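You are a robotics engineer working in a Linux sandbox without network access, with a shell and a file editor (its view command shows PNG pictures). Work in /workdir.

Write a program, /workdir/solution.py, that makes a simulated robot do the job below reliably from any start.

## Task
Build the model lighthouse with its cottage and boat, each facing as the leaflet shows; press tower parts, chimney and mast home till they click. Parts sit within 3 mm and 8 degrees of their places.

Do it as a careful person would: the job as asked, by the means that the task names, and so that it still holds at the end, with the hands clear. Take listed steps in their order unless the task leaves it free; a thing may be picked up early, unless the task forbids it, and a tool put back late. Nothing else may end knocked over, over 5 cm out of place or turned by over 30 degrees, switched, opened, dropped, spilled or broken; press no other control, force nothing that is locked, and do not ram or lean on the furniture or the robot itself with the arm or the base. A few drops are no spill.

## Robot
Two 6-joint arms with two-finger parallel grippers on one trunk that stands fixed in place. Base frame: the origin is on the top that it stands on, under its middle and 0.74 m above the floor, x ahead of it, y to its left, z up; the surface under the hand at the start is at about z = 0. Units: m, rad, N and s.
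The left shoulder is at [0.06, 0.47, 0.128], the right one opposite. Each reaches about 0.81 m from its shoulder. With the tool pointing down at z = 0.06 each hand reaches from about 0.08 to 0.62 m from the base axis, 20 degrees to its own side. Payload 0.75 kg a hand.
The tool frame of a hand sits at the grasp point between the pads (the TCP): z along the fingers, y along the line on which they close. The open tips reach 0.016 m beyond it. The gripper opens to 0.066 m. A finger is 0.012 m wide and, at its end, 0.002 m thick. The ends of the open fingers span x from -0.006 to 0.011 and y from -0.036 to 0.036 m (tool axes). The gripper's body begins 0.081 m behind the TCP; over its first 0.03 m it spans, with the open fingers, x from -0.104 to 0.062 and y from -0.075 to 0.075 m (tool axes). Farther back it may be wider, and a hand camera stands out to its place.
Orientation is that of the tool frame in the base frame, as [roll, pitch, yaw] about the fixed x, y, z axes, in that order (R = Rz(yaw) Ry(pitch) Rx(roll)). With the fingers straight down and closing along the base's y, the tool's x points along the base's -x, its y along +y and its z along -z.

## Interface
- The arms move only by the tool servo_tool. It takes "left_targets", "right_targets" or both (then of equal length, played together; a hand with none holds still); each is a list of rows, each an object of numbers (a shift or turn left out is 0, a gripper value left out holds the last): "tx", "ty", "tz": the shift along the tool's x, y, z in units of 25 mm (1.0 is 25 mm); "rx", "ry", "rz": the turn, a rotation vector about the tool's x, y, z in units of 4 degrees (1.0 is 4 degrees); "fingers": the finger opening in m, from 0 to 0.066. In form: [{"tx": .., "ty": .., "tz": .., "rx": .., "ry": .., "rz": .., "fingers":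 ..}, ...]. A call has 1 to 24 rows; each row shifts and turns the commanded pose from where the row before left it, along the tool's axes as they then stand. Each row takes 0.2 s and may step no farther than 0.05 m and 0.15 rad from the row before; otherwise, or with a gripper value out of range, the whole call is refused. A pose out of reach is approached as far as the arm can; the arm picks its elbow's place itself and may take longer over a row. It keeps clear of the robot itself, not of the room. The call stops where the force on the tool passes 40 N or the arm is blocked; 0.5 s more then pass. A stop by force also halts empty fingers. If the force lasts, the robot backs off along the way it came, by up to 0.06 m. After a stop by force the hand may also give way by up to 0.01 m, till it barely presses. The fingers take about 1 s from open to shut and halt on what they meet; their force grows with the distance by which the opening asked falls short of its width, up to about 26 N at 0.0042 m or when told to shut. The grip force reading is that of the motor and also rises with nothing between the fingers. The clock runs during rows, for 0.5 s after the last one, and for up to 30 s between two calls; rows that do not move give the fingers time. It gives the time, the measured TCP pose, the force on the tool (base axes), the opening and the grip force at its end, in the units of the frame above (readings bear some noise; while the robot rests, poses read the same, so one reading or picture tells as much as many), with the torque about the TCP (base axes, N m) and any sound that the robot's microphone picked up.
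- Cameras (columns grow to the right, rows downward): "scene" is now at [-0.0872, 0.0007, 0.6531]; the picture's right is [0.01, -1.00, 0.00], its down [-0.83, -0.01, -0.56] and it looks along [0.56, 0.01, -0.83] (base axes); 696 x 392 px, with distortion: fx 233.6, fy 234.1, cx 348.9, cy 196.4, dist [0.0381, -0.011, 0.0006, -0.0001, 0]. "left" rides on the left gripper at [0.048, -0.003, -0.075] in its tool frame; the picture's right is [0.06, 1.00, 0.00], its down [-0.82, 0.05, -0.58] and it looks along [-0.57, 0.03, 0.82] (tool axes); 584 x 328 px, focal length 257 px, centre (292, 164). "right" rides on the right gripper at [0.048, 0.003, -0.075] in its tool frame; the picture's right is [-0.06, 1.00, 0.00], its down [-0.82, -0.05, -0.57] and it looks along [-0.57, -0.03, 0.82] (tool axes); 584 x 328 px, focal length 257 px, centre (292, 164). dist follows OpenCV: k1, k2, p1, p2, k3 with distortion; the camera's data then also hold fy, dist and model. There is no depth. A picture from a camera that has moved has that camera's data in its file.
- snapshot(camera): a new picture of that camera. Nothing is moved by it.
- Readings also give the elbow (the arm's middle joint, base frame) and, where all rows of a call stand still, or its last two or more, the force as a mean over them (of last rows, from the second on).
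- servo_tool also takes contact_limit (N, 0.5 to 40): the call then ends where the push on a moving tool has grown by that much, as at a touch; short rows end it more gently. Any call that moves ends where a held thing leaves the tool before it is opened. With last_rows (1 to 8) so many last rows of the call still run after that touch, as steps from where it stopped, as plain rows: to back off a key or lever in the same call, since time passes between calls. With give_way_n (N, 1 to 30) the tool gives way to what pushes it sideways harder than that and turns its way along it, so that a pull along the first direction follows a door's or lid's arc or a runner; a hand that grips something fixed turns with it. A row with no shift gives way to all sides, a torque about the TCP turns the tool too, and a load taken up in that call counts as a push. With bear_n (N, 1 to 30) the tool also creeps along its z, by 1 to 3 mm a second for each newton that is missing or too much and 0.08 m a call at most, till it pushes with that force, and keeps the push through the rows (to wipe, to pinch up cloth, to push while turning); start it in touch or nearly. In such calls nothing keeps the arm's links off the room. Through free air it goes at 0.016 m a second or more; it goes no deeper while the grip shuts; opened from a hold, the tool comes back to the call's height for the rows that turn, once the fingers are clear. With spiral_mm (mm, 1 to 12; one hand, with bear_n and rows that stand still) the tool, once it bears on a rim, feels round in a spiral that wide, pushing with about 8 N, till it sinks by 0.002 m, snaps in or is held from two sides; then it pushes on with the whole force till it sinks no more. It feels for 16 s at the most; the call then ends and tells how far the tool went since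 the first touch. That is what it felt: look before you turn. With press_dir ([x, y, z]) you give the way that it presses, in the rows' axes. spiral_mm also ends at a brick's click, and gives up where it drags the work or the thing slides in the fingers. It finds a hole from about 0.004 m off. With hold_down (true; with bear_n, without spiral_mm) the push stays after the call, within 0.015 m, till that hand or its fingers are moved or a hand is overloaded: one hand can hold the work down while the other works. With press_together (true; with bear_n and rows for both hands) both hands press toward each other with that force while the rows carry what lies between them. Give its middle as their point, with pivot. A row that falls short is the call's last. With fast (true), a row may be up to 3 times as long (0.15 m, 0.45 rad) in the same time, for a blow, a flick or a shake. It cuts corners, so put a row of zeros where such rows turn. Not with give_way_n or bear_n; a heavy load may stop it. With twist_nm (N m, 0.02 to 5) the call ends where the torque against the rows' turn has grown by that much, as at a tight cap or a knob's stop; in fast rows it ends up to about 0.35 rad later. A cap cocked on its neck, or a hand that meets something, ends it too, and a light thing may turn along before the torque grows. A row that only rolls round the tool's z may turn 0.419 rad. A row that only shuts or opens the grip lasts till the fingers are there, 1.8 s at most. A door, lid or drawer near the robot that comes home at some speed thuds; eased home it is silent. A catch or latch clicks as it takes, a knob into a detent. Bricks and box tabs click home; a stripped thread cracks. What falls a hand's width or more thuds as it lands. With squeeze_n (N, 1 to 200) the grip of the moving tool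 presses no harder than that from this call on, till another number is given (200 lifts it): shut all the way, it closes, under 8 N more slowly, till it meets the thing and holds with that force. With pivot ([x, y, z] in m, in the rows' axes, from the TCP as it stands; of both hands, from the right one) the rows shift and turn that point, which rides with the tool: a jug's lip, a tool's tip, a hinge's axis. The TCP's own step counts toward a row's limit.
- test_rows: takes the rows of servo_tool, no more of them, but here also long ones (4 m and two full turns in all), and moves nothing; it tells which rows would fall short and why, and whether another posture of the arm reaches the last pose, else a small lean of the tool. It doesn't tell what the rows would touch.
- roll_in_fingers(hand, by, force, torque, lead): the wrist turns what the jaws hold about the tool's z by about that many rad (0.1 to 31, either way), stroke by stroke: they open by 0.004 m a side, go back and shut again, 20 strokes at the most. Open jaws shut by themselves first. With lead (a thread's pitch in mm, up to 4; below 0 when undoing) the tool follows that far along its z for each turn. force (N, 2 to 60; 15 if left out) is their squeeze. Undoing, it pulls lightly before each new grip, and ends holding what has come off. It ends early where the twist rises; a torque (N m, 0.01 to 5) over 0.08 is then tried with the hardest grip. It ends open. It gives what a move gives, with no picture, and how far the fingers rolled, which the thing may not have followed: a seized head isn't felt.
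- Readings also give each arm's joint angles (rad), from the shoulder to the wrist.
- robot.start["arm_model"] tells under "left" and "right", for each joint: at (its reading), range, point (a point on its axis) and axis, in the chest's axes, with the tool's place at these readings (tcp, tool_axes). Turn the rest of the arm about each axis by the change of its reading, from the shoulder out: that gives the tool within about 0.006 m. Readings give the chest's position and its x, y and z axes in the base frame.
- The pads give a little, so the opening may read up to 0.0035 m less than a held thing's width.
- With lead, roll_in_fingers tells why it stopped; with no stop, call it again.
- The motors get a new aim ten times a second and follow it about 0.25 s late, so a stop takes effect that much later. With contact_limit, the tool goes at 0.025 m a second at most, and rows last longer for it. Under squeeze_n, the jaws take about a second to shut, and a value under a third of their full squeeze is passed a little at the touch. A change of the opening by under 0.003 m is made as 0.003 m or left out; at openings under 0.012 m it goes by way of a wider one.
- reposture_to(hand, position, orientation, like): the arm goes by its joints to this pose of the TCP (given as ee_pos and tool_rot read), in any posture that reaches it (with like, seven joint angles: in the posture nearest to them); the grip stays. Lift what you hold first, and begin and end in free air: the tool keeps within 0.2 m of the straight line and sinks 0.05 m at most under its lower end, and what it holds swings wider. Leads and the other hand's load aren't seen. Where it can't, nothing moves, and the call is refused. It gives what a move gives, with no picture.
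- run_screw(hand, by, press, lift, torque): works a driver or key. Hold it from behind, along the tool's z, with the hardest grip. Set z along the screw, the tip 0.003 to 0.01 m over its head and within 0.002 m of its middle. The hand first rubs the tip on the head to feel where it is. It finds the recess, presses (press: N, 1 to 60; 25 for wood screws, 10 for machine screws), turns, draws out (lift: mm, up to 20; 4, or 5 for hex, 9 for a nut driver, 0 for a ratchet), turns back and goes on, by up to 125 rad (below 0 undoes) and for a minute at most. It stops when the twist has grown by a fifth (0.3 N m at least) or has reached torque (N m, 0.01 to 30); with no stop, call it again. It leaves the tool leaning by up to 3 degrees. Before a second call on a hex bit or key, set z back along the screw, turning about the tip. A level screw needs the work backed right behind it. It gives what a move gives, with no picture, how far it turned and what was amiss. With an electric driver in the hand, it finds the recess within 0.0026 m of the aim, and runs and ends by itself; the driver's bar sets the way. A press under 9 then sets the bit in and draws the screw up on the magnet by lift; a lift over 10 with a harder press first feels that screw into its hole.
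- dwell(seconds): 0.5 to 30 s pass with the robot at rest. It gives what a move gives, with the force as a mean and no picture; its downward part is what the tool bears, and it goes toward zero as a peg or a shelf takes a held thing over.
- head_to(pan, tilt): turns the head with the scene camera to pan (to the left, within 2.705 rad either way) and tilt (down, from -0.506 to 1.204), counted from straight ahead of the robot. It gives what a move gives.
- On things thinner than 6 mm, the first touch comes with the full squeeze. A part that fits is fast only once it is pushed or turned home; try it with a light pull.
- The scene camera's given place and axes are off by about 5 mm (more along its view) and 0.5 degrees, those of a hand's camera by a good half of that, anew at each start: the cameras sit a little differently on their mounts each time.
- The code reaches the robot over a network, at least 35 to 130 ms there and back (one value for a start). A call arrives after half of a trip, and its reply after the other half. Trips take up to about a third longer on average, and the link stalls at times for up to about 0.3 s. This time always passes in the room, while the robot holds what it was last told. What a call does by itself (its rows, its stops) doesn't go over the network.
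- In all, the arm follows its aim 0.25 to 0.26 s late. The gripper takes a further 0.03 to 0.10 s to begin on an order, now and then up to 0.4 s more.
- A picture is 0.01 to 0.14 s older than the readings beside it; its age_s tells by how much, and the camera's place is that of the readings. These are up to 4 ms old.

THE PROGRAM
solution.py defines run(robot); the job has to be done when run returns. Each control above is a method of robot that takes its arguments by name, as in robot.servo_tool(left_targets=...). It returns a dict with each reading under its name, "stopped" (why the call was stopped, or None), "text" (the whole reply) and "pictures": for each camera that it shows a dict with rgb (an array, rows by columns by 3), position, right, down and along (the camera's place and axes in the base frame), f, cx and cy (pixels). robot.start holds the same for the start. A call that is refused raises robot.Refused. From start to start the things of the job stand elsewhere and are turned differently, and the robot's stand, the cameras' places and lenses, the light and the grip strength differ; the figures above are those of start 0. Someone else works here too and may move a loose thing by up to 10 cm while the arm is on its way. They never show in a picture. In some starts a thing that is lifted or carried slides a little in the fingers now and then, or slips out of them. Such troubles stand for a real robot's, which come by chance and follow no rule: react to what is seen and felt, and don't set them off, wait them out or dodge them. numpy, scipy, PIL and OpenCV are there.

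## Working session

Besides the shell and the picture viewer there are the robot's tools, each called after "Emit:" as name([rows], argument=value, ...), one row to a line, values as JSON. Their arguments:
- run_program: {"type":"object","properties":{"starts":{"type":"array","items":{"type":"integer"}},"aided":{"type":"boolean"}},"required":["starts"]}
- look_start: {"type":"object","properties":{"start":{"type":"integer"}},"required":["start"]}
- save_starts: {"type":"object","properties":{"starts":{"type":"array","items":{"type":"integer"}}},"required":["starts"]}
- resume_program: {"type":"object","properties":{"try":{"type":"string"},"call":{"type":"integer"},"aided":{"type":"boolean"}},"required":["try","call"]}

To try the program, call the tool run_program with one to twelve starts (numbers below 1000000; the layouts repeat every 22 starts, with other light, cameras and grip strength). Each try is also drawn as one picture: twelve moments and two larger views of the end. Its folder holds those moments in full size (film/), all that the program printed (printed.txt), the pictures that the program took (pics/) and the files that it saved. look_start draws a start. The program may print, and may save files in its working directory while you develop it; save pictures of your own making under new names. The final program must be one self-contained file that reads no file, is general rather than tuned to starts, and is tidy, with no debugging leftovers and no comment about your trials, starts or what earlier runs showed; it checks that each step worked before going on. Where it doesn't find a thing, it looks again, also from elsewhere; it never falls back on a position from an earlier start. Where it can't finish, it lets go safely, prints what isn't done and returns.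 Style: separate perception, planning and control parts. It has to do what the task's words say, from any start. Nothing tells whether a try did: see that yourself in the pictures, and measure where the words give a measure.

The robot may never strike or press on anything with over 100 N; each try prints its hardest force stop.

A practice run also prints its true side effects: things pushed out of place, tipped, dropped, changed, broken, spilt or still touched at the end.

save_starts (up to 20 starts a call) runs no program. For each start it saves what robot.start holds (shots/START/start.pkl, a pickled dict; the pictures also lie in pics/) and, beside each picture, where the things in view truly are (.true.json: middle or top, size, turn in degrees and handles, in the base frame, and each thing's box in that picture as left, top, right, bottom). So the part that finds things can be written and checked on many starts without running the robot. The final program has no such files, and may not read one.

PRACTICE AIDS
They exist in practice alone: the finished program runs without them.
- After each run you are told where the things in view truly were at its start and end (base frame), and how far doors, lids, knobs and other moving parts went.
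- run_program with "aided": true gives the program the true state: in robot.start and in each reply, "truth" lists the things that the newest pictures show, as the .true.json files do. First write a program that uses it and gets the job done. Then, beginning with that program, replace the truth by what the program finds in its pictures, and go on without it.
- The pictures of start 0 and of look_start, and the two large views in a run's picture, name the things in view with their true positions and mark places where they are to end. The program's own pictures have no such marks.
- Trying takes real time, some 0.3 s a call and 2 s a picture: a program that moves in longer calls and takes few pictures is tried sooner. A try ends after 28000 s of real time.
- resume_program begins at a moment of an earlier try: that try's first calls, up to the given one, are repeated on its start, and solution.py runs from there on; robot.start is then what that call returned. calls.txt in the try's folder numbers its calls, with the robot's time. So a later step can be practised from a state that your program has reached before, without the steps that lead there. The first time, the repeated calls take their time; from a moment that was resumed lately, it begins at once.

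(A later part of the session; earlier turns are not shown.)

```bash
cd /workdir; cat src/64_holds.py
```

```text
# ======================================================================================
# Planning: grasps and regrasps
# ======================================================================================

STIFFNESS = np.array([50, 370, 330, 40, 145, 40])   # of the joints, in N m / rad
PAD = np.array([2.5, 0, 16]) * MM                   # the middle of the fingers' ends in the tool frame
TIP_CORNERS = PAD + np.array([(-6, 0, 0), (6, 0, 0)]) * MM
CARRYING_LEAN, PRESSING_LEAN = 62 * DEG, 92 * DEG   # so far the fingers may lean from straight down
BLIND_LEAN = -25 * DEG                              # at this lean the camera looks along a held piece and misses its tilt
ASKEW = 32 * DEG                                    # so far the fingers may tilt with a piece that stands crooked
REGRASP, GRAZE = 4, 20                              # the costs of one more move, and of nearly touching something


@dataclass(eq=False)
class Hold:
    """A way to grip a piece."""
    tool: np.ndarray        # in the piece's frame
    contact: np.ndarray     # likewise, midway between the pads
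    width: float
    exact: bool             # the piece stays as it is when the fingers close
    cost: float


def level_from_above(upward, lean=CARRYING_LEAN, roll=8 * DEG):
    """Whether a tool points down enough and closes about level; upward is the vertical in the tool's frame."""
    return (upward[..., 2] < -np.cos(lean)) & (np.abs(upward[..., 1]) < np.sin(roll))


def standing(pose):
    return abs(pose[2, 2]) > np.cos(ASKEW)


def hold_at(contact, rotation, bite, resting):
    """The tool's pose with a contact so far behind the fingertips, raised to keep them off the ground in all resting poses."""
    tool = frame(contact - rotation @ (PAD - UP * bite), rotation)
    for rest in resting:
        if level_from_above(rest[2, :3] @ rotation):
            tool = shifted(tool, rest[2, :3] * max(2.2 * MM - apply(rest @ tool, TIP_CORNERS)[:, 2].min(), 0))
    return tool


def edge_hold(azimuth, width, low, lean):
    """A hold on an upright edge or peg that runs through the pads from near their lower corners."""
    rotation = leaning(azimuth, lean)
    tool = frame(low - rotation @ (PAD + (TIP_CORNERS[1] - PAD) * np.sin(lean)), rotation)
    return Hold(shifted(tool, UP * (low[2] - apply(tool, TIP_CORNERS)[:, 2].min())), low + 5 * MM * UP, width, True, 4)


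@lru_cache
def exact_holds(kind):
    resting = [pose for rest in rests(kind) for pose in (spun(kind, rest) if abs(rest[2, 2]) < 0.97 else [rest])]
    holds = [Hold(hold_at(np.array(contact) * MM, rotation, bite * MM, resting), np.array(contact) * MM, width * MM, True, 0)
             for azimuth, width, contact, bite in kind.grips for rotation in leaning(azimuth * DEG, np.arange(-180, 180, 5) * DEG)]
    return holds + [edge_hold(azimuth * DEG, width * MM, np.array(low) * MM, lean * DEG)
                    for azimuth, width, low in kind.edge_grips for lean in np.arange(-60, 61, 2.5)]


@lru_cache
def top_holds(kind):
    """Ways to press a piece with the lower corners of the fingertips on its top, in line with its axis."""
    width, contact = kind.top[0] * MM, UP * kind.top[1] * MM
    return [Hold(frame(contact - rotation @ TIP_CORNERS[int(lean > 0)], rotation), contact, width, True, 0)
            for azimuth, *_ in kind.grips for lean in np.r_[-60:-9:5, 10:61:5] for rotation in [leaning(azimuth * DEG, lean * DEG)]]


def pinches(kind, pose):
    """Rough holds from all round, in the middle and at the near end, good enough to shift a piece on the ground."""
    pose, middle = spun(kind, pose)[0], np.array(kind.grips[0][2]) * MM
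    rest, hull = shifted(pose, -UP * apply(pose, kind.mesh.hull)[:, 2].min()), kind.mesh.hull - middle
    holds = []
    for azimuth in np.arange(0, 360, 360 if kind.round and abs(pose[2, 2]) > 0.97 else 10) * DEG:
        ahead, across = turn(2, azimuth).T[:2] @ pose[:3, :3]
        width, near = 2 * np.abs(hull @ across).max(), (hull @ ahead).min() + 0.015
        for shift in ([0, near] if near < -0.005 else [0]) if width < WIDE_OPEN - 0.006 else []:
            contact = middle + shift * ahead
            holds += [Hold(hold_at(contact, rotation, 3 * MM, [rest]), contact, width, False, 1.5 - 60 * shift)
                      for rotation in pose[:3, :3].T @ leaning(azimuth, np.array([0, 20, 35, 42, 47, 50, 53, 56]) * DEG)]
    return holds


def opening_for(width, fitting=False):
    return min(width + (np.clip(0.4 * width, 0.005, 0.009) if fitting else 0.016), WIDE_OPEN)


def approach(kind, tool, fitting):
    """The shifts from a tool's pose at a piece to the station just over it, and to the one clear of it."""
    back = -tool[..., :3, 2]
    sideways = back[..., 2:] < np.cos(CARRYING_LEAN + 0.5 * DEG)
    over = np.where(sideways, 0.03 * back, UP * ((kind.rise + 14) if fitting else 20) * MM)
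    return over, over + np.where(sideways | fitting, 0.04 * back, 0.025 * back + 0.03 * UP)


def yielding(side, joints, force):
    """How far the joints give under a force that the fingertips exert."""
    matrix = jacobian(side, joints)
    torque = np.cross(forward(side, joints)[..., :3, :3] @ (PAD / 2), force)
    return ((matrix[..., :3, :] * force[:, None]).sum(-2) + (matrix[..., 3:, :] * torque[..., None]).sum(-2)) / STIFFNESS


def spun(kind, pose):
    """The poses of a piece that differ from this one only by its symmetry, as far as they suit a level grip."""
    if not kind.round:
        return pose @ frame(rotation=turn(2, np.arange(kind.fold) * 2 * np.pi / kind.fold))
    angles = np.arange(0, 360, 10) * DEG if standing(pose) else np.arctan2(pose[2, 1], pose[2, 0]) + np.array([0, np.pi])
    poses = pose @ frame(rotation=turn(2, angles))
    if kind.reversible and pose[2, 2] < np.cos(ASKEW):
        return np.r_[poses, poses @ frame(2 * kind.mesh.middle, turn(1, np.pi))]
    return poses


@dataclass
class Move:
    """One arm takes a piece from where it is and puts it elsewhere."""
    thing: Thing
    side: str
    hold: Hold
    source: np.ndarray      # the poses of the piece; a round one is turned about its axis to suit the hold
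    target: np.ndarray
    final: bool             # the target is its seat


class Station:
    """A place where a piece is picked up or put down, fitted or only pressed, with the cost for each arm and hold."""

    def __init__(self, world, thing, holds, pose, fitting=False, pressing=False):
        self.world, self.thing, self.holds, self.checked = world, thing, holds, False
        self.fitting, self.pressing = fitting, pressing
        self.poses = spun(thing.kind, pose)
        held, exact = np.array([hold.tool for hold in holds]), np.array([hold.exact for hold in holds])
        as_it_lies = (self.poses[:, 2, :3] @ spun(thing.kind, thing.placed())[0, 2, :3] > 0.99) & (not fitting)
        level = level_from_above(self.poses[:, 2, :3] @ held[:, :3, :3], PRESSING_LEAN if pressing else CARRYING_LEAN,
                                 ASKEW if standing(pose) else 8 * DEG)
        self.hold, self.spin = np.nonzero(level & (exact[:, None] | as_it_lies))
        self.tools = self.poses[self.spin] @ held[self.hold]
        self.shifts = [0 * UP, *approach(thing.kind, self.tools, fitting)]
        self.joints = {side: np.array([world.tools[side].joints_for(shifted(self.tools, shift)) for shift in self.shifts])
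                       for side in SIDES}
        self.costs = {side: self.posture_costs(side) + np.array([hold.cost for hold in holds])[self.hold] for side in SIDES}

    def posture_costs(self, side):
        joints = self.joints[side]
        lean = np.arctan2(-self.tools[:, 2, 0], -self.tools[:, 2, 2])
        cost = strain(joints).max(0) + np.where(np.ptp(joints, axis=0).max(1) < 0.9, 0, np.inf)
        if self.pressing:
            cost += (lean / (50 * DEG)) ** 2 + 2 * (lean > CARRYING_LEAN)
        else:
            cost += ((lean - 22 * DEG) / ((30 if self.fitting else 50) * DEG)) ** 2
            cost += 5 * self.fitting * np.exp(-((lean - BLIND_LEAN) / (15 * DEG)) ** 2)
        if (self.fitting or self.pressing) and self.thing.kind.clicks:
            cost += (norm(yielding(side, joints[0], -20 * UP)) / 0.045) ** 2
        return np.where(np.isfinite(cost), cost, np.inf)

    def check(self):
        """Adds the cost of coming close to other things. The balls are a little too large; brushing a thing is the last resort."""
        room, widths = Room(self.world, without=[self.thing]), np.array([hold.width for hold in self.holds])[self.hold].round(3)
        for side in SIDES:
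            for width in np.unique(widths[np.isfinite(self.costs[side])]):
                some = np.flatnonzero(np.isfinite(self.costs[side]) & (widths == width))
                joints = self.joints[side][:, some]
                hand = np.vstack([hand_balls(opening_for(width, self.fitting)), hand_balls(width)[len(HAND_BALLS):]])
                balls = arm_balls(self.world.tools[side], np.r_[joints, [joints[1:].mean(0)]], hand)
                gaps, radii = room.gaps(balls).min(0), balls[0, ..., 3]
                wanted = 3 * MM + 0.35 * radii
                lifted = carried(shifted(self.poses[self.spin[some]], self.shifts[2][some]), piece_balls(self.thing.kind))
                load = FAR if self.pressing else room.gaps(lifted).min(1)
                cost = shortfall(gaps, wanted, wanted).sum(1) + GRAZE * (gaps.min(1) < 0) + shortfall(load, 0.015, 0.015)
                least = (gaps + 0.12 * radii).min(1)
                self.costs[side][some] += np.where((least > -2 * MM) & (load > 0), cost + 2 * GRAZE * (least < 0), np.inf)
        self.checked = True

    def table(self):
        """The least cost for each arm and hold."""
        table = np.full((2, len(self.holds)), np.inf)
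        for row, side in zip(table, SIDES):
            np.minimum.at(row, self.hold, self.costs[side])
        return table.ravel()

    def pose_for(self, side, hold):
        return self.poses[self.spin[np.where(self.hold == hold, self.costs[side], np.inf).argmin()]]


def free_spots(world, thing, shared=False, count=12):
    """Level places, spread over the reach of either arm or of both, where a piece can be put with room around it."""
    places, radius = ground_grid(0.005 if shared else 0.01), thing.kind.mesh.radius
    reaches = np.sort([norm((places - SHOULDER[side])[:, :2]) for side in SIDES], 0)
    places = places[world.ground.firm(places, radius + 0.04) & (reaches[0] > 0.33) & (places[:, 0] > 0.22)
                    & (np.abs(places[:, 1]) < 0.5) & (reaches[1] < 0.73 if shared else reaches[0] < 0.66)]
    places[:, 2] = world.floor(places)
    room = Room(world, without=[thing])
    ring = np.c_[turn(2, np.arange(12) * 30 * DEG)[:, 0] * (radius + (0.003 if shared else 0.008)), np.full(12, MM)]
    disc = np.vstack([ring * (share, share, 1, 1) for share in (1, 0.7, 0.4, 0.15)])
    even = room.gaps(carried(frame(places + 0.008 * UP), disc)).min(1) > 0.006
    even &= np.ptp(world.floor((places[:, None] + ring[:, :3]).reshape(-1, 3)).reshape(len(places), -1), axis=1) == 0
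    places = places[even & (places[:, 2] < ((ROCK_TOP if shared else TRAY_FLOOR) + 1) * MM)]
    space = room.gaps(carried(frame(places + 0.03 * UP), ring * (1.5, 1.5, 1, 0))).mean(1)
    spots, apart = [], np.full(len(places), 0.15)
    while len(spots) < count and len(places) and apart.max() > 0.015:
        spots.append(places[(apart * space ** 2).argmax()])
        apart = np.minimum(apart, norm(places - spots[-1]))
    return spots


def spare_stations(world, thing, holds, resting, suitable=lambda spot: True):
    spots = free_spots(world, thing) + free_spots(world, thing, True, 16)
    return [Station(world, thing, holds, shifted(pose, spot)) for spot in filter(suitable, spots)
            for rest in resting for pose in orientations(thing.kind, rest, 30)]


def first_move(source, ways, goals, penalties=0):
    """The cost and the first move of the cheapest chain from the source, maybe by way of other stations, to one of the goals."""
    stations = [source, *ways, *goals]
    tables = np.array([station.table() for station in stations]) + penalties
    while True:
        to_go = np.where(np.arange(len(stations)) > len(ways), 0, np.inf)
        for _ in range(4):
            to_go = np.minimum(to_go, REGRASP + (tables + (tables + to_go[:, None]).min(0)).min(1))
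        if np.isinf(to_go[0]):
            return np.inf, None
        holds, chain, onward = [], [0], (tables + to_go[:, None]).min(0)
        while to_go[chain[-1]]:
            holds.append((tables[chain[-1]] + onward).argmin())
            chain.append((tables[:, holds[-1]] + to_go).argmin())
        unchecked = [index for index in chain if not stations[index].checked]
        if not unchecked:
            side, hold = divmod(holds[0], len(source.holds))
            side, target = SIDES[side], stations[chain[1]]
            return to_go[0], Move(source.thing, side, source.holds[hold], source.pose_for(side, hold),
                                  target.pose_for(side, hold), target.fitting)
        for index in unchecked:
            stations[index].check()
            tables[index] = stations[index].table() + penalties


def shunned(holds, failed):
    """Extra costs for the holds that are like those of moves that have failed."""
    axes = np.array([hold.tool[:3, 2] for hold in holds])
    costs = np.zeros((len(SIDES), len(holds)))
    for move in failed:
        costs[SIDES.index(move.side)] += 1.5 * (axes @ move.hold.tool[:3, 2] > 0.99)
    return costs.ravel()


def stable_rests(kind):
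    """The resting poses in which a piece can be left; the beacon stands upright only in its holder."""
    return rests(kind)[1:2] if kind.stand == "holder" else [
        rest for rest in rests(kind) if (np.abs(np.abs(rest[2, :3]).max() - 1) < 0.01 and not (kind.lathed and rest[2, 2] < -0.9))]


def move_to_seat(world, thing, failed):
    """The cost of bringing a piece to its seat, and the next move: straight there, or to another place if no one hold does well.

    A piece whose facing matters but isn't clear is first stood up in the open, so that it can be seen.
    """
    kind, pose, holds = thing.kind, thing.placed(), exact_holds(thing.kind)

    def goals():
        if kind.facings > 1 and not (thing.faced and thing.upright()) and not world.on_peg(thing):
            return spare_stations(world, thing, holds, rests(kind)[:1], lambda spot: norm(spot - thing.middle()) > 0.06)
        return [Station(world, thing, holds, world.seat(kind), True)]

    cost, move = first_move(Station(world, thing, holds, pose), [], goals(), shunned(holds, failed))
    if cost < 2 * REGRASP + 3 or world.on_peg(thing):
        return cost, move
    holds, resting = holds + pinches(kind, pose), stable_rests(kind)
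    ways = spare_stations(world, thing, holds, resting[:1] if thing.upright() else resting)
    return first_move(Station(world, thing, holds, pose), ways, goals(), shunned(holds, failed))


def move_aside(world, thing, places, distance):
    """A move that takes a piece so far away from some places, or None."""
    holds = exact_holds(thing.kind)
    goals = spare_stations(world, thing, holds, [nearest_rest(thing.kind, thing.placed())], lambda spot: norm(spot - places).min() > distance)
    return first_move(Station(world, thing, holds, thing.placed()), [], goals)[1]


def plan_move(world, thing, failed=()):
    """The next move for a piece, or one that takes a loose piece out of its way."""
    (cost, move), ends = move_to_seat(world, thing, failed), np.array([thing.middle(), world.seat(thing.kind)[:3, 3]])
    for other in dict.fromkeys(world.near(ends[0], 0.18) + world.near(ends[1], 0.1)):
        if cost > GRAZE + 2 * REGRASP and other is not thing and other.kind.on and other.parent is None:
            other.lost = True
            helps = move_to_seat(world, thing, failed)[0] + 0.75 * GRAZE < cost
            other.lost = False
            aside = move_aside(world, other, ends, 0.2) if helps else None
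            if aside is not None:
                return aside
    if move is None:
        raise Trouble(f"no arm can bring the {thing.name} to its place")
    return move


def plan_press(world, thing, holds, failed=()):
    """The best of these holds on a piece that is on its peg, or None."""
    station = Station(world, thing, holds, thing.placed(), pressing=True)
    station.check()
    costs = station.table() + shunned(holds, failed)
    if costs.min() > 3 * GRAZE:
        return None
    side, hold = divmod(costs.argmin(), len(holds))
    pose = station.pose_for(SIDES[side], hold)
    return Move(thing, SIDES[side], holds[hold], pose, pose, True)


def plan_onward(world, move, seat, failed=()):
    """The rest of a move, with the piece just as the fingers now have it: to its seat if wanted and possible, else to the ground.

    A piece that has turned too far in the fingers is put down tilted; it turns back as it lands.
    """
    thing, side, kind = move.thing, move.side, move.thing.kind
    hold, best_rest = Hold(inverse(thing.pose), move.hold.contact, move.hold.width, True, 0), stable_rests(kind)[:1]

    def on_ground(resting, *tilts):
        turns = Rotation.from_rotvec(np.outer(tilts, hold.tool[:3, 1]), degrees=True)
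        return spare_stations(world, thing, [hold], [lying(kind, down) for rest in resting for down in turns.apply(-rest[2, :3])],
                              lambda spot: all(norm(spot - move.target[:3, 3]) > 0.04 for move in failed))

    for way in [None] * seat + [(best_rest, 0), (best_rest, 15, -15), (best_rest, 28, -28), (rests(kind), 0),
                                ([thing.placed()], 0, 30, -30)]:
        stations = [Station(world, thing, [hold], world.seat(kind), True)] if way is None else on_ground(*way)
        for station in stations:
            station.check()
        best = min(stations, key=lambda station: station.costs[side].min(initial=np.inf), default=None)
        if best and np.isfinite(best.costs[side].min(initial=np.inf)):
            return Move(thing, side, hold, move.source, best.pose_for(side, 0), best.fitting)
    raise Trouble(f"there is no place to put the {thing.name} down")
```

```bash
cd /workdir; cat src/85_hands.py
```

```text
# ======================================================================================
# Control: picking, fitting and pressing
# ======================================================================================

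SLIPS = ((3 * MM, 7 * DEG), (7 * MM, 18 * DEG))    # so far a piece may have slid and turned in the fingers
EMPTY = 0.0015    # fingers that shut to this opening hold nothing
TOUCH = 9         # the greatest force for trying a piece on its peg
TWISTS = np.array([0, 3, -3, 0]) * DEG    # for the tries with a piece whose turn is hard to see
ALOFT = 0.12      # from this height on, a small push from the side undoes the joints of the tower


def untried(misses):
    """Where a peg most likely is, from where it is thought to be, after it has been missed.

    Each miss is a place and the direction, if any, in which the piece tipped there: away from the peg.
    """
    places = np.mgrid[-4:4.1:0.25, -4:4.1:0.25].reshape(2, -1).T * MM
    chances = np.exp(-0.5 * (norm(places) / (1.5 * MM)) ** 2)
    for place, tipped in misses:
        chances *= 1 - 0.7 * np.exp(-(norm(places - place) / (1.3 * MM)) ** 2)
        chances *= 1 - 0.6 * np.tanh((places - place) @ tipped / MM + 0.5)
    return places[chances.argmax()]


class Handler:
    """Carries out one move."""

    HARDEST = 30      # under more force the pads slide
    HOVER = 3 * MM    # from this height the fingers take their last look

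    def __init__(self, scout, move):
        self.scout, self.world, self.move = scout, scout.world, move
        self.arm, self.thing = scout.arms[move.side], move.thing
        self.width = None     # the opening when the piece was gripped
        self.close = False    # the fingers are down among the things

    def holding(self):
        return self.thing.parent is self.arm.tool

    def opening(self):
        return self.world.openings[self.arm.side]

    def joints(self, tool, shift=0):
        joints = self.arm.tool.joints_for(shifted(tool, shift))
        if not np.isfinite(joints).all():
            raise Trouble(f"the {self.arm.side} arm can't reach so far")
        return joints

    def glide(self, tool, start, end, steps):
        """Creeps along a line of shifts from a pose that may change as more becomes known."""
        self.close = True
        for shift in np.linspace(start, end, steps + 1)[1:]:
            self.arm.creep(self.joints(tool(), shift))

    def draw_back(self, fitting):
        arm = self.arm
        start = arm.tool.at(arm.aim)
        over, clear = approach(self.thing.kind, start, fitting)
        if np.isfinite([arm.tool.joints_for(shifted(start, shift)) for shift in (over, clear)]).all():
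            self.glide(lambda: start, 0 * over, over, 4)
            arm.follow([self.joints(start, clear)], 0.012)
        else:
            arm.follow([arm.aim - (0, 0.08, 0, 0, 0, 0)], 0.008)
        self.close = False

    def check_around(self, shot):
        """Makes sure that the loose things in a shot are still where they were."""
        for thing in self.scout.audit(shot):
            raise Trouble(f"the {thing.name} isn't where it was")

    def watch_resting(self):
        thing = self.thing
        self.check_around(self.scout.look(self.arm, self.scout.landmarks(thing.middle(), thing) + [thing],
                                          {thing: resting_doubt(thing.kind, thing.placed(), 4 * MM, 8 * DEG)}))

    def pivot(self):
        """The point between the fingertips about which the piece can turn."""
        return np.r_[apply(self.thing.placed(), self.move.hold.contact)[:2], apply(self.arm.tool.placed(), PAD)[2]]

    def slip_doubt(self, shift, angle):
        """The covariance of the piece if it has slid, mostly up or down, and turned between the fingertips."""
        across = self.arm.tool.placed()[:3, 1]
        ahead = unit(np.cross(across, UP))
        carry = lever(self.thing.placed()[:3, 3] - self.pivot()) @ np.kron(np.eye(2), np.c_[ahead, across, np.cross(ahead, across)])
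        return carry @ spread(shift * np.array([0.4, 0.1, 1]), angle * np.array([0.25, 1, 0.25])) @ carry.T

    def look_at_held(self, others=(), shifted_by=()):
        """Looks at how the fingers have the piece, searching more widely if it fits badly, and at other things."""
        world, thing = self.world, self.thing
        world.loosen(thing, spread(0.15 * MM, 0.25 * DEG))
        shot = self.scout.look(self.arm, [thing, *others], {thing: self.slip_doubt(*SLIPS[0]), **dict(shifted_by)})
        if shot.qualities.get(thing.name, 1) < GOOD_FIT:
            world.sight(shot, thing, self.slip_doubt(*SLIPS[1]))
        if shot.qualities.get(thing.name, 1) < SURE_FIT:
            reconsider_held(world, shot, thing, self.pivot())
        return shot

    def watch_held(self, others=(), shifted_by=()):
        """Makes sure by feel and by sight that the fingers still have the piece."""
        thing = self.thing
        if abs(self.opening() - self.width) > 2.5 * MM:
            raise Trouble(f"the fingers no longer hold the {thing.name} properly")
        shot = self.look_at_held(others, shifted_by)
        self.check_around(shot)
        if shot.qualities.get(thing.name, 1) < thing.faintest:
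            raise Trouble(f"the {thing.name} doesn't show where the fingers should have it")

    def grasp_pose(self):
        return self.thing.placed() @ self.move.hold.tool

    def grasp(self):
        arm, thing = self.scout.call(self.move.side), self.thing
        thing.pose = self.move.source if thing.parent is None else inverse(thing.parent.placed()) @ self.move.source
        over, clear = approach(thing.kind, self.grasp_pose(), False)
        arm.grip(opening_for(self.move.hold.width))
        arm.travel(self.joints(self.grasp_pose(), clear))
        for start, end, steps in ((clear, (clear + over) / 2, 2), ((clear + over) / 2, over, 3), (over, self.HOVER * UP, 4)):
            self.watch_resting()
            self.glide(self.grasp_pose, start, end, steps)
        self.watch_resting()
        self.close_in()

    def close_in(self):
        """Brings the open fingers the last bit to the piece, and shuts them."""
        arm, thing, hold = self.arm, self.thing, self.move.hold
        for enough in np.array([1.2, 1.4, 1.8, 2.2, 2.8, 3.5, 5.5]) * MM:
            arm.creep(self.joints(self.grasp_pose()))
            if norm(arm.error()) < enough:
                break
        else:
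            raise Trouble(f"the fingers don't get down to the {thing.name}")
        arm.grip(0)
        self.width, thing.examined = self.opening(), False
        if not max(hold.width - 0.004 if hold.exact else 0.005, EMPTY) < self.width < hold.width + 0.003:
            raise Trouble(f"the fingers don't get hold of the {thing.name}")
        self.take_hold()

    def lift(self):
        self.draw_back(self.thing.kind.rise > self.thing.kind.depth)
        self.watch_held()

    def take_hold(self):
        """Enters that the piece has been drawn between the pads and now rides with the tool."""
        world, thing, tool, hold = self.world, self.thing, self.arm.tool, self.move.hold
        centre, across, pose = tool.placed()[:3, 3], tool.placed()[:3, 1], thing.placed()
        noise = spread(0.5 * MM, (1.5 if hold.exact else 15) * DEG)
        noise[:3, :3] += np.outer(across, across) * (2 * MM) ** 2
        world.belief.attach(thing, tool, noise)
        if hold.exact:
            row = np.r_[across, np.cross(pose[:3, :3] @ hold.contact, across)]
            middle = shifted(pose, across * ((centre - apply(pose, hold.contact)) @ across))
            world.belief.measure(thing, tool, middle, np.outer(row, row) / (0.3 * MM) ** 2)

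    def let_go(self, fitting):
        """Opens the fingers, leaving the piece in its seat or on the ground."""
        arm, thing = self.arm, self.thing
        if fitting:
            self.world.reseat(thing, 0, spread(0.8 * MM, 1.5 * DEG))
        else:
            self.world.belief.attach(thing, None, spread(0.5 * MM, DEG))
        thing.suspect = fitting
        arm.grip(opening_for(self.move.hold.width, fitting))

    def back_off(self):
        """Gets clear after trouble. A piece that is no longer between the fingers is lost."""
        arm, thing = self.arm, self.thing
        arm.relax()
        if self.holding() and (thing.home or self.world.clicked(thing) or self.world.on_peg(thing)):
            self.let_go(True)
        elif self.holding():
            arm.grip(0)
            if self.opening() < EMPTY:
                self.world.belief.attach(thing, None, spread(MM, DEG))
                thing.lost, thing.suspect = True, self.move.final and norm(self.world.misfit(thing)[:2]) < 0.03
        elif self.close:
            arm.grip(max(opening_for(self.move.hold.width), self.opening()))
        if self.close:
            self.draw_back(True)

    def lower(self, stroke, point, aim, done, most=TOUCH):
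        """Lowers a point of the piece onto an aim, and on till done or till it stands firmly on something."""
        force = 0
        for _ in range(20):
            before = point()
            if done() or force > most:
                break
            if before[2] > aim[2] + 0.7 * MM and force <= 3:
                stroke.steer(0.5 * np.r_[aim[:2] - stroke.landing(before, aim[2]), 0])
            stroke.push(force, max(force - 3, 0))
            force = force + 3 if point()[2] > before[2] - 0.7 * MM else max(force - 3, 0)

    def set_down(self):
        """Puts the piece on the table or a tray."""
        arm, thing, target, hold = self.arm, self.thing, self.move.target, self.move.hold

        def tool():
            pose = target @ (inverse(thing.pose) if hold.exact else hold.tool)
            lowest = apply(pose @ thing.pose, thing.kind.mesh.hull)[:, 2].min()
            return shifted(pose, UP * (self.world.floor(target[None, :3, 3])[0] - lowest))

        over, clear = approach(thing.kind, tool(), False)
        arm.travel(self.joints(tool(), clear))
        self.look_at_held(self.scout.landmarks(target[:3, 3], thing))
        self.glide(tool, clear, over, 4)
        self.glide(tool, over, 6 * MM * UP, 3)

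        def point():
            return (arm.tool.placed() - tool())[:3, 3]

        self.lower(Stroke(arm), point, np.zeros(3), lambda: point()[2] < -8 * MM)
        arm.relax()
        self.let_go(False)
        self.draw_back(False)

    def surroundings(self):
        """The island, what the piece goes onto and the other fitted pieces around."""
        below = [self.world.things[kind.name] for kind in stack(self.thing.kind)[-2::-1]]
        return [self.world.things["island"], *below[:3], *[other for other in self.world.near(self.thing.middle(), 0.1) if other.home][:3]]

    def watch_fit(self):
        island = self.world.things["island"]
        self.watch_held(self.surroundings(), {island: resting_doubt(island.kind, island.placed(), 3 * MM, 1.5 * DEG)})

    def miss(self):
        return self.world.misfit(self.thing)[:3]

    def fit(self):
        """Takes the piece over its peg and tries it on, looking again after a few tries. A low piece is pressed in the same grip."""
        thing, world, kind, misses, twist = self.thing, self.world, self.thing.kind, [], 0
        seat, aloft = inverse(world.seat(kind)) @ self.move.target, world.seat(kind)[2, 3] > ALOFT

        def tool():
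            return world.seat(kind) @ frame(rotation=turn(2, twist)) @ seat @ inverse(thing.pose)

        over, clear = approach(kind, tool(), True)
        hover = UP * (kind.depth + 6) * MM
        self.arm.travel(self.joints(tool(), clear))
        self.watch_fit()
        self.glide(tool, clear, over, 4)
        for twist in TWISTS * kind.lathed:
            self.watch_fit()
            self.glide(tool, over, hover, int(norm(over - hover) / (4 * MM)) + 1)
            self.watch_fit()
            if self.try_on(misses):
                return self.leave() if aloft else self.push_home()
            self.arm.relax()
            if not level_from_above(tool()[2, :3], CARRYING_LEAN + 10 * DEG, ASKEW):
                break
            self.glide(tool, hover, over, 2)
        raise Trouble(f"the {thing.name} doesn't go onto its peg")

    def try_on(self, misses):
        """Lowers the piece a few times, each time where its peg most likely is. Tells whether it has gone on."""
        world, thing, stroke, depth = self.world, self.thing, Stroke(self.arm), self.thing.kind.depth * MM

        def entered():
            return world.clicked(thing) or self.miss()[2] < depth - 3.3 * MM

        def astray():
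            return abs(self.miss()[2] - depth) < MM and norm(self.miss()[:2] - untried(misses)) > 1.8 * MM

        for _ in range(3):
            self.lower(stroke, self.miss, np.r_[untried(misses), depth], lambda: entered() or astray())
            if world.clicked(thing):
                return True
            place = self.miss()[:2]
            self.watch_held()
            tilt = world.misfit(thing)[3:] * (1, 1, 0)
            if entered() and norm(tilt) < 8 * DEG:
                return True
            misses.append((place, unit(np.cross(tilt, UP))[:2] * (norm(tilt) > 4 * DEG)))
            stroke.steer(0.7 * np.r_[untried(misses) - self.miss()[:2], 0] * (not entered()))
            for effort in (1, 1, 2, 2, 3):
                if self.miss()[2] < depth + 2 * MM:
                    stroke.lift(effort)
            if norm(tilt) > 4 * DEG:
                break
        return False

    def leave(self):
        self.let_go(True)
        self.draw_back(True)

    def push_home(self):
        self.press()
        self.arm.relax()
        self.leave()

    def press(self):
        """Pushes straight down, harder step by step till something clicks or slides. Gives the stroke."""
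        world, stroke, start, clicks = self.world, Stroke(self.arm), self.miss(), self.world.clicks
        stroke.stay, last = self.arm.tool.joints + LAG_RESTING, start
        with suppress(Trouble):
            for force in range(3, (self.HARDEST if self.thing.kind.clicks else TOUCH) + 1, 3):
                for _ in range(4):
                    if world.clicked(self.thing) or world.clicks > clicks or self.arm.force() > 37:
                        return stroke
                    stroke.push(force, force + 1, (-1) ** force * (self.thing.kind.wobbly and force > 9))
                    now = self.miss()
                    sunk, aside, last = last[2] - now[2], (now - start) * (1, 1, 0), now
                    if now[2] < -4.5 * MM or (force > 15 and now[2] < -1.5 * MM and sunk > 1.2 * MM):
                        return stroke
                    stroke.steer(-sunk * UP - 0.7 * unit(aside) * max(norm(aside) - 0.3 * MM, 0))
                    if norm(aside) < 1.2 * MM and sunk < 1.5 * MM:
                        break
        return stroke


class Presser(Handler):
    """Presses a piece that is on its peg home with the fingertips, which leave it free to find its way."""

    HARDEST, HOVER = 42, 10 * MM

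    def close_in(self):
        self.arm.grip(self.move.hold.width)

    def miss(self):
        """How far the fingertips are beside the top of the piece, and how far over the height that it has when it is home."""
        contact = self.move.hold.contact
        top = np.r_[apply(self.thing.placed(), contact)[:2], apply(self.world.own_seat(self.thing), contact)[2]]
        return apply(self.arm.tool.placed() @ inverse(self.move.hold.tool), contact) - top

    def push_home(self):
        self.lower(Stroke(self.arm), self.miss, (self.world.misfit(self.thing)[2] + 2.5 * MM) * UP,
                   lambda: self.world.clicked(self.thing) or self.miss()[2] < -4.5 * MM, 3)
        self.press().lift(2)
        self.leave()
```

```bash
cd /workdir; cat src/90_job.py src/70_arm.py
```

```text
# ======================================================================================
# Control: the job
# ======================================================================================

MOST_STEPS, MOST_PRESSES = 20, 20    # for one part


class Job:
    def __init__(self, robot):
        self.robot, self.world = robot, World(robot.start)
        self.arms = {side: Arm(robot, self.world, side) for side in SIDES}
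        self.scout = Scout(robot, self.world, self.arms)
        self.handler, self.failed, self.steps = None, {kind: [] for kind in PARTS}, Counter()
        self.presses = Counter()    # how often each thing has been pressed again since it was put on
        self.weak = set()           # the things whose joints have been undone and shut again
        self.unheard = 0            # joints that wouldn't click, however they were pressed

    def pending(self):
        return [kind for kind in PARTS if kind not in [thing.kind for thing in self.world.fitted()]]

    def attempt(self, action, *arguments):
        """Tells whether an action worked, and gets clear if it didn't."""
        try:
            action(*arguments)
            return True
        except (Trouble, self.robot.Refused, np.linalg.LinAlgError) as trouble:
            print(f"Trying again: {trouble}")
            if self.handler is not None:
                self.failed[self.handler.thing.kind].append(self.handler.move)
                with suppress(Trouble, self.robot.Refused):
                    self.handler.back_off()
            return False

    def prepare(self):
        for action in (self.brace, self.scout.survey_table, self.scout.take_stock):
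            if not any(self.attempt(action) for _ in range(3)):
                raise GiveUp("the kit can't be made out")

    def brace(self):
        for arm in self.arms.values():
            arm.sync(arm.tool.joints + LAG_RESTING)

    def build(self):
        while self.pending():
            kind = self.pending()[0]
            self.step(kind)
            if kind not in self.pending():
                self.secure(self.world.things[kind.name])
            if not self.pending():
                self.attempt(self.scout.review)

    def step(self, kind):
        self.steps[kind] += 1
        if self.steps[kind] > MOST_STEPS:
            raise GiveUp(f"the {kind.name} can't be got into its place")
        self.attempt(self.advance, kind)

    def advance(self, kind):
        """Takes a part one move toward its place."""
        world, scout, handler = self.world, self.scout, self.handler
        if handler is not None and handler.holding():
            scout.find_fixtures()
            return self.put_away()
        self.handler = None
        scout.find_fixtures()
        if kind.name in world.things and world.things[kind.name].suspect:
            scout.inspect(world.things[kind.name])
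        scout.find_missing()
        thing = world.things[kind.name]
        settled = self.presses[thing] or not kind.clicks
        if thing.parent is not None and (world.clicked(thing) or (settled and world.sits(thing))):
            return scout.accept(thing)
        if world.covered(thing) or (world.on_peg(thing) and not self.presses[thing]):
            return self.press_again(thing)
        if thing.parent is None and not thing.examined and (kind.facings > 1 or not thing.upright() or self.steps[kind] > 1):
            scout.examine(thing)
            scout.find_missing()
        self.carry(thing)

    def carry(self, thing):
        self.world.clicks += min(self.world.undone(), 0)
        self.presses[thing] = 0
        thing.examined, thing.suspect = False, thing.parent is not None
        handler = self.handler = Handler(self.scout, plan_move(self.world, thing, self.failed[thing.kind]))
        handler.grasp()
        handler.lift()
        if handler.move.final:
            handler.move = plan_onward(self.world, handler.move, True)
        handler.fit() if handler.move.final else handler.set_down()

    def press_again(self, thing):
        """Presses a piece that is on its peg, by turns on its top and in a grip."""
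        self.handler, kind, ways = None, thing.kind, [(Handler, exact_holds)]
        self.scout.find_fixtures()
        if kind.top and not self.world.covered(thing):
            ways.insert((self.presses[thing] + kind.slippery) % 2, (Presser, top_holds))
        for handler, holds in ways:
            move = plan_press(self.world, thing, holds(kind), self.failed[kind])
            if move is not None:
                self.handler = handler(self.scout, move)
                self.handler.grasp()
                self.presses[thing] += 1
                return self.handler.push_home()
        self.presses[thing] += 1
        raise Trouble(f"no arm can get at the {thing.name} to press it")

    def secure(self, latest):
        """Presses fitted pieces again as long as a joint is undone. A piece clicks only when it is pressed itself."""
        world, turns, pops = self.world, Counter(), self.world.pops
        fitted = sorted((thing for thing in world.fitted() if thing.kind.clicks),
                        key=lambda thing: (stack(thing.kind)[0] is not stack(latest.kind)[0], thing.kind is PARTS[0]))
        for _ in range(MOST_PRESSES):
            if world.pops > pops:
                turns, pops = Counter(), world.pops
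            doubtful, undone = [thing for thing in fitted if (thing is latest or pops) and turns[thing] < 2], world.undone()
            if undone <= 0 or not doubtful:
                break
            thing = min(doubtful, key=lambda thing: (turns[thing], thing not in self.weak))
            turns[thing] += 1
            self.attempt(self.press_again, thing)
            self.scout.accept(thing)
            if world.undone() < undone and thing is not latest:
                self.weak.add(thing)
        self.unheard += max(world.undone(), 0)
        world.clicks, world.pops = world.clicks + max(world.undone(), 0), 0

    def wind_up(self):
        """Puts down what is still held, takes the hands away and tells what isn't done."""
        handler = self.handler
        if handler is not None and handler.holding() and not any(self.attempt(self.put_away) for _ in range(2)):
            print(f"The {handler.thing.name} is still in the {handler.arm.side} hand.")
        self.handler = None
        for side in SIDES:
            if not self.world.held(side):
                self.attempt(self.scout.park, side)
        if self.unheard:
            print(f"Not done: {self.unheard} of the joints gave no click.")
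        if self.pending():
            print("Not done: " + ", ".join(kind.name for kind in self.pending()) + ".")
        elif not self.unheard:
            print("The model is built.")

    def put_away(self):
        handler = self.handler
        handler.look_at_held()
        handler.move = plan_onward(self.world, handler.move, False, self.failed[handler.thing.kind])
        handler.set_down()


def run(robot):
    job = Job(robot)
    try:
        job.prepare()
        job.build()
    except GiveUp as reason:
        print(f"Giving up: {reason}.")
    finally:
        job.wind_up()
# ======================================================================================
# Control: one arm
# ======================================================================================

ROW_SHIFT, ROW_TURN = 0.025, 4 * DEG
LAG_RISING = np.array([3, -8, 0, 8, 7, 8]) * 0.001    # by so much the command leads a joint whose angle grows
LAG_FALLING = np.array([-3, -31, -12, -8, -7, -8]) * 0.001
LAG_RESTING = (LAG_RISING + LAG_FALLING) / 2
SHOULDER_SLACK = (-0.024, -0.009)    # a shoulder whose command leads it by anything between these stays put
SHOULDER_BLOCKED = 0.012             # one that lags by more than this bears on something


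class Arm:
    """Moves one soft arm, keeping track of the pose that it has been told to take."""

    def __init__(self, robot, world, side):
        self.robot, self.world, self.side, self.tool = robot, world, side, world.tools[side]
        self.command = reading(robot.start, side)
        self.aim = self.tool.joints    # where the joints are meant to be
        self.reply = robot.start

    def digest(self, reply):
        for side in SIDES:
            self.world.tools[side].note(joints_in(reply, side))
            self.world.openings[side] = reply[side + "_opening"]
        self.reply = self.world.hear(reply)
        if reply["stopped"]:
            self.command, self.aim = reading(reply, self.side), self.tool.joints
            raise Trouble(reply["stopped"])

    def send(self, commands, fingers=None):
        """Plays commanded joint angles as rows."""
        if self.reply.get("stopped"):
            self.sync(self.tool.joints + LAG_RESTING)
        poses = [self.command]
        for pose in forward(self.side, np.array(commands)):
            last, step = poses[-1], difference(pose, poses[-1])
            count = int(max(norm(step[:3]) / 0.048, norm(step[3:]) / 0.145)) + 1
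            poses += [nudge(last, step * share) for share in np.arange(1, count + 1) / count]
        for first in range(0, len(poses) - 1, 24):
            batch = poses[first:first + 25]
            steps = [difference(inverse(last) @ pose, np.eye(4)) / np.repeat([ROW_SHIFT, ROW_TURN], 3) for last, pose in zip(batch, batch[1:])]
            rows = [dict(zip(("tx", "ty", "tz", "rx", "ry", "rz"), step.tolist())) for step in steps]
            if fingers is not None:
                rows[0]["fingers"] = float(np.clip(fingers, 0, WIDE_OPEN))
            reply = self.robot.servo_tool(**{self.side + "_targets": rows})
            self.command = batch[-1]
            self.digest(reply)
            if norm(difference(self.command, reading(reply, self.side)) / np.repeat([0.06, 0.4], 3)) > 1:
                self.command, self.aim = reading(reply, self.side), self.tool.joints
                self.sync(self.aim + LAG_RESTING)
                raise Trouble(f"the {self.side} arm is held back")

    def sync(self, command):
        """Sets the command outright by the robot's own joint move, as rows only ever add to it."""
        pose = forward(self.side, command)
        try:
            reply = self.robot.reposture_to(hand=self.side, position=pose[:3, 3].tolist(), like=np.insert(command, 2, 0).tolist(),
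                                            orientation=Rotation.from_matrix(pose[:3, :3]).as_euler("xyz").tolist())
        except self.robot.Refused:
            return
        self.command = pose
        self.digest(reply)

    def commanded(self):
        joints = backward(self.side, self.command)
        return joints if np.abs(joints - self.tool.joints).max() < 0.6 else self.tool.joints

    def sweep(self, start, end, pace, eased=False):
        """Commands along the straight line between two sets of joint angles, at most a pace apart."""
        if not np.isfinite(end).all():
            raise Trouble(f"the {self.side} arm can't reach so far")
        count = 1
        while True:
            shares = np.linspace(0, 1, count + 1)
            line = start + (end - start) * (shares - eased * np.sin(2 * np.pi * shares) / 9)[:, None]
            poses = forward(self.side, line)
            steps = np.array([difference(after, before) for before, after in zip(poses, poses[1:])])
            excess = max(norm(steps[:, :3]).max() / pace, norm(steps[:, 3:]).max() / min(6 * pace, 0.14))
            if excess <= 1:
                return list(line[1:])
            count = max(count + 1, int(count * excess))

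    def follow(self, path, pace=0.04):
        """Moves through sets of joint angles, leading each joint by what its friction will hold back."""
        commands, start = [self.commanded()], self.tool.joints
        for end in path:
            lag = np.where(np.abs(end - start) < 0.002, commands[-1] - start, np.where(end > start, LAG_RISING, LAG_FALLING))
            commands += self.sweep(commands[-1], start + lag, 0.03)
            commands += self.sweep(start + lag, end + lag, pace, eased=True)
            start = end
        self.aim = start
        self.send(commands[1:])

    def travel(self, goal):
        """Goes to these joint angles round whatever is in the way."""
        if not np.isfinite(goal).all():
            raise Trouble(f"the {self.side} arm can't reach so far")
        self.follow(plan_path(self.world, self.side, goal))
        self.sync(self.commanded())

    def creep(self, aim):
        """A short step that also makes up for most of the error left by the last."""
        command = self.commanded() + aim - self.aim + 0.6 * (self.aim - self.tool.joints)
        way = aim[1] - self.tool.joints[1]
        if abs(way) > 0.003:
            command[1] = max(command[1], aim[1] + SHOULDER_SLACK[1]) if way > 0 else min(command[1], aim[1] + SHOULDER_SLACK[0])
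        self.aim = aim
        self.command_to(command)
        if command[1] - self.tool.joints[1] > SHOULDER_BLOCKED:
            raise Trouble(f"something is in the way of the {self.side} hand")

    def command_to(self, command):
        self.send(self.sweep(self.commanded(), command, 0.005))

    def relax(self):
        """Stops pushing, and stays where it is."""
        self.aim = self.tool.joints
        self.command_to(self.aim + LAG_RESTING)

    def force(self):
        return norm(np.array(self.reply[self.side + "_contact_force"]))

    def error(self):
        """How far the fingertips are from where they are meant to be."""
        return apply(self.tool.placed(), PAD / 2) - apply(self.tool.at(self.aim), PAD / 2)

    def grip(self, opening):
        self.send([self.commanded()] * 2, fingers=opening)

    def shoot(self):
        return self.world.take(self.world.hear(self.robot.snapshot(camera=self.side))["pictures"][self.side], self.side)


class Stroke:
    """Lowers and lifts the tool by the shoulder, whose lag tells the force, while the waist and the wrist steer it sideways."""

    STEERING = [0, 1, 3, 4]
    BREAKAWAY = 0.006    # beyond the lag at which the shoulder comes to rest
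    SWAY = np.array([0, 0, 0, 0, 0.010, 0])    # enough to rock a small piece under the fingertips

    def __init__(self, arm):
        self.arm, self.stay = arm, arm.commanded()

    def matrix(self):
        return jacobian(self.arm.side, self.arm.tool.joints)[:3]

    def landing(self, point, height):
        """Where the shoulder takes a point of the tool when it lowers it to a height."""
        way = self.matrix()[:, 1]
        return (point + way * (height - point[2]) / way[2])[:2]

    def steer(self, shift):
        self.stay[self.STEERING] += np.linalg.pinv(self.matrix()[:, self.STEERING]) @ shift

    def send(self, lag, brace=0):
        command = self.stay + brace
        command[1] = self.arm.tool.joints[1] + lag
        self.arm.aim = self.arm.tool.joints
        self.arm.command_to(command)

    def push(self, force, borne, sway=0):
        """Sinks by a little, or pushes with this force. The other joints are braced for the force that is borne."""
        per_newton = yielding(self.arm.side, self.arm.tool.joints, -UP)
        self.send(LAG_RISING[1] + self.BREAKAWAY + force * per_newton[1], borne * per_newton + sway * self.SWAY)

    def lift(self, effort):
        self.send(LAG_FALLING[1] - effort * self.BREAKAWAY)
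```

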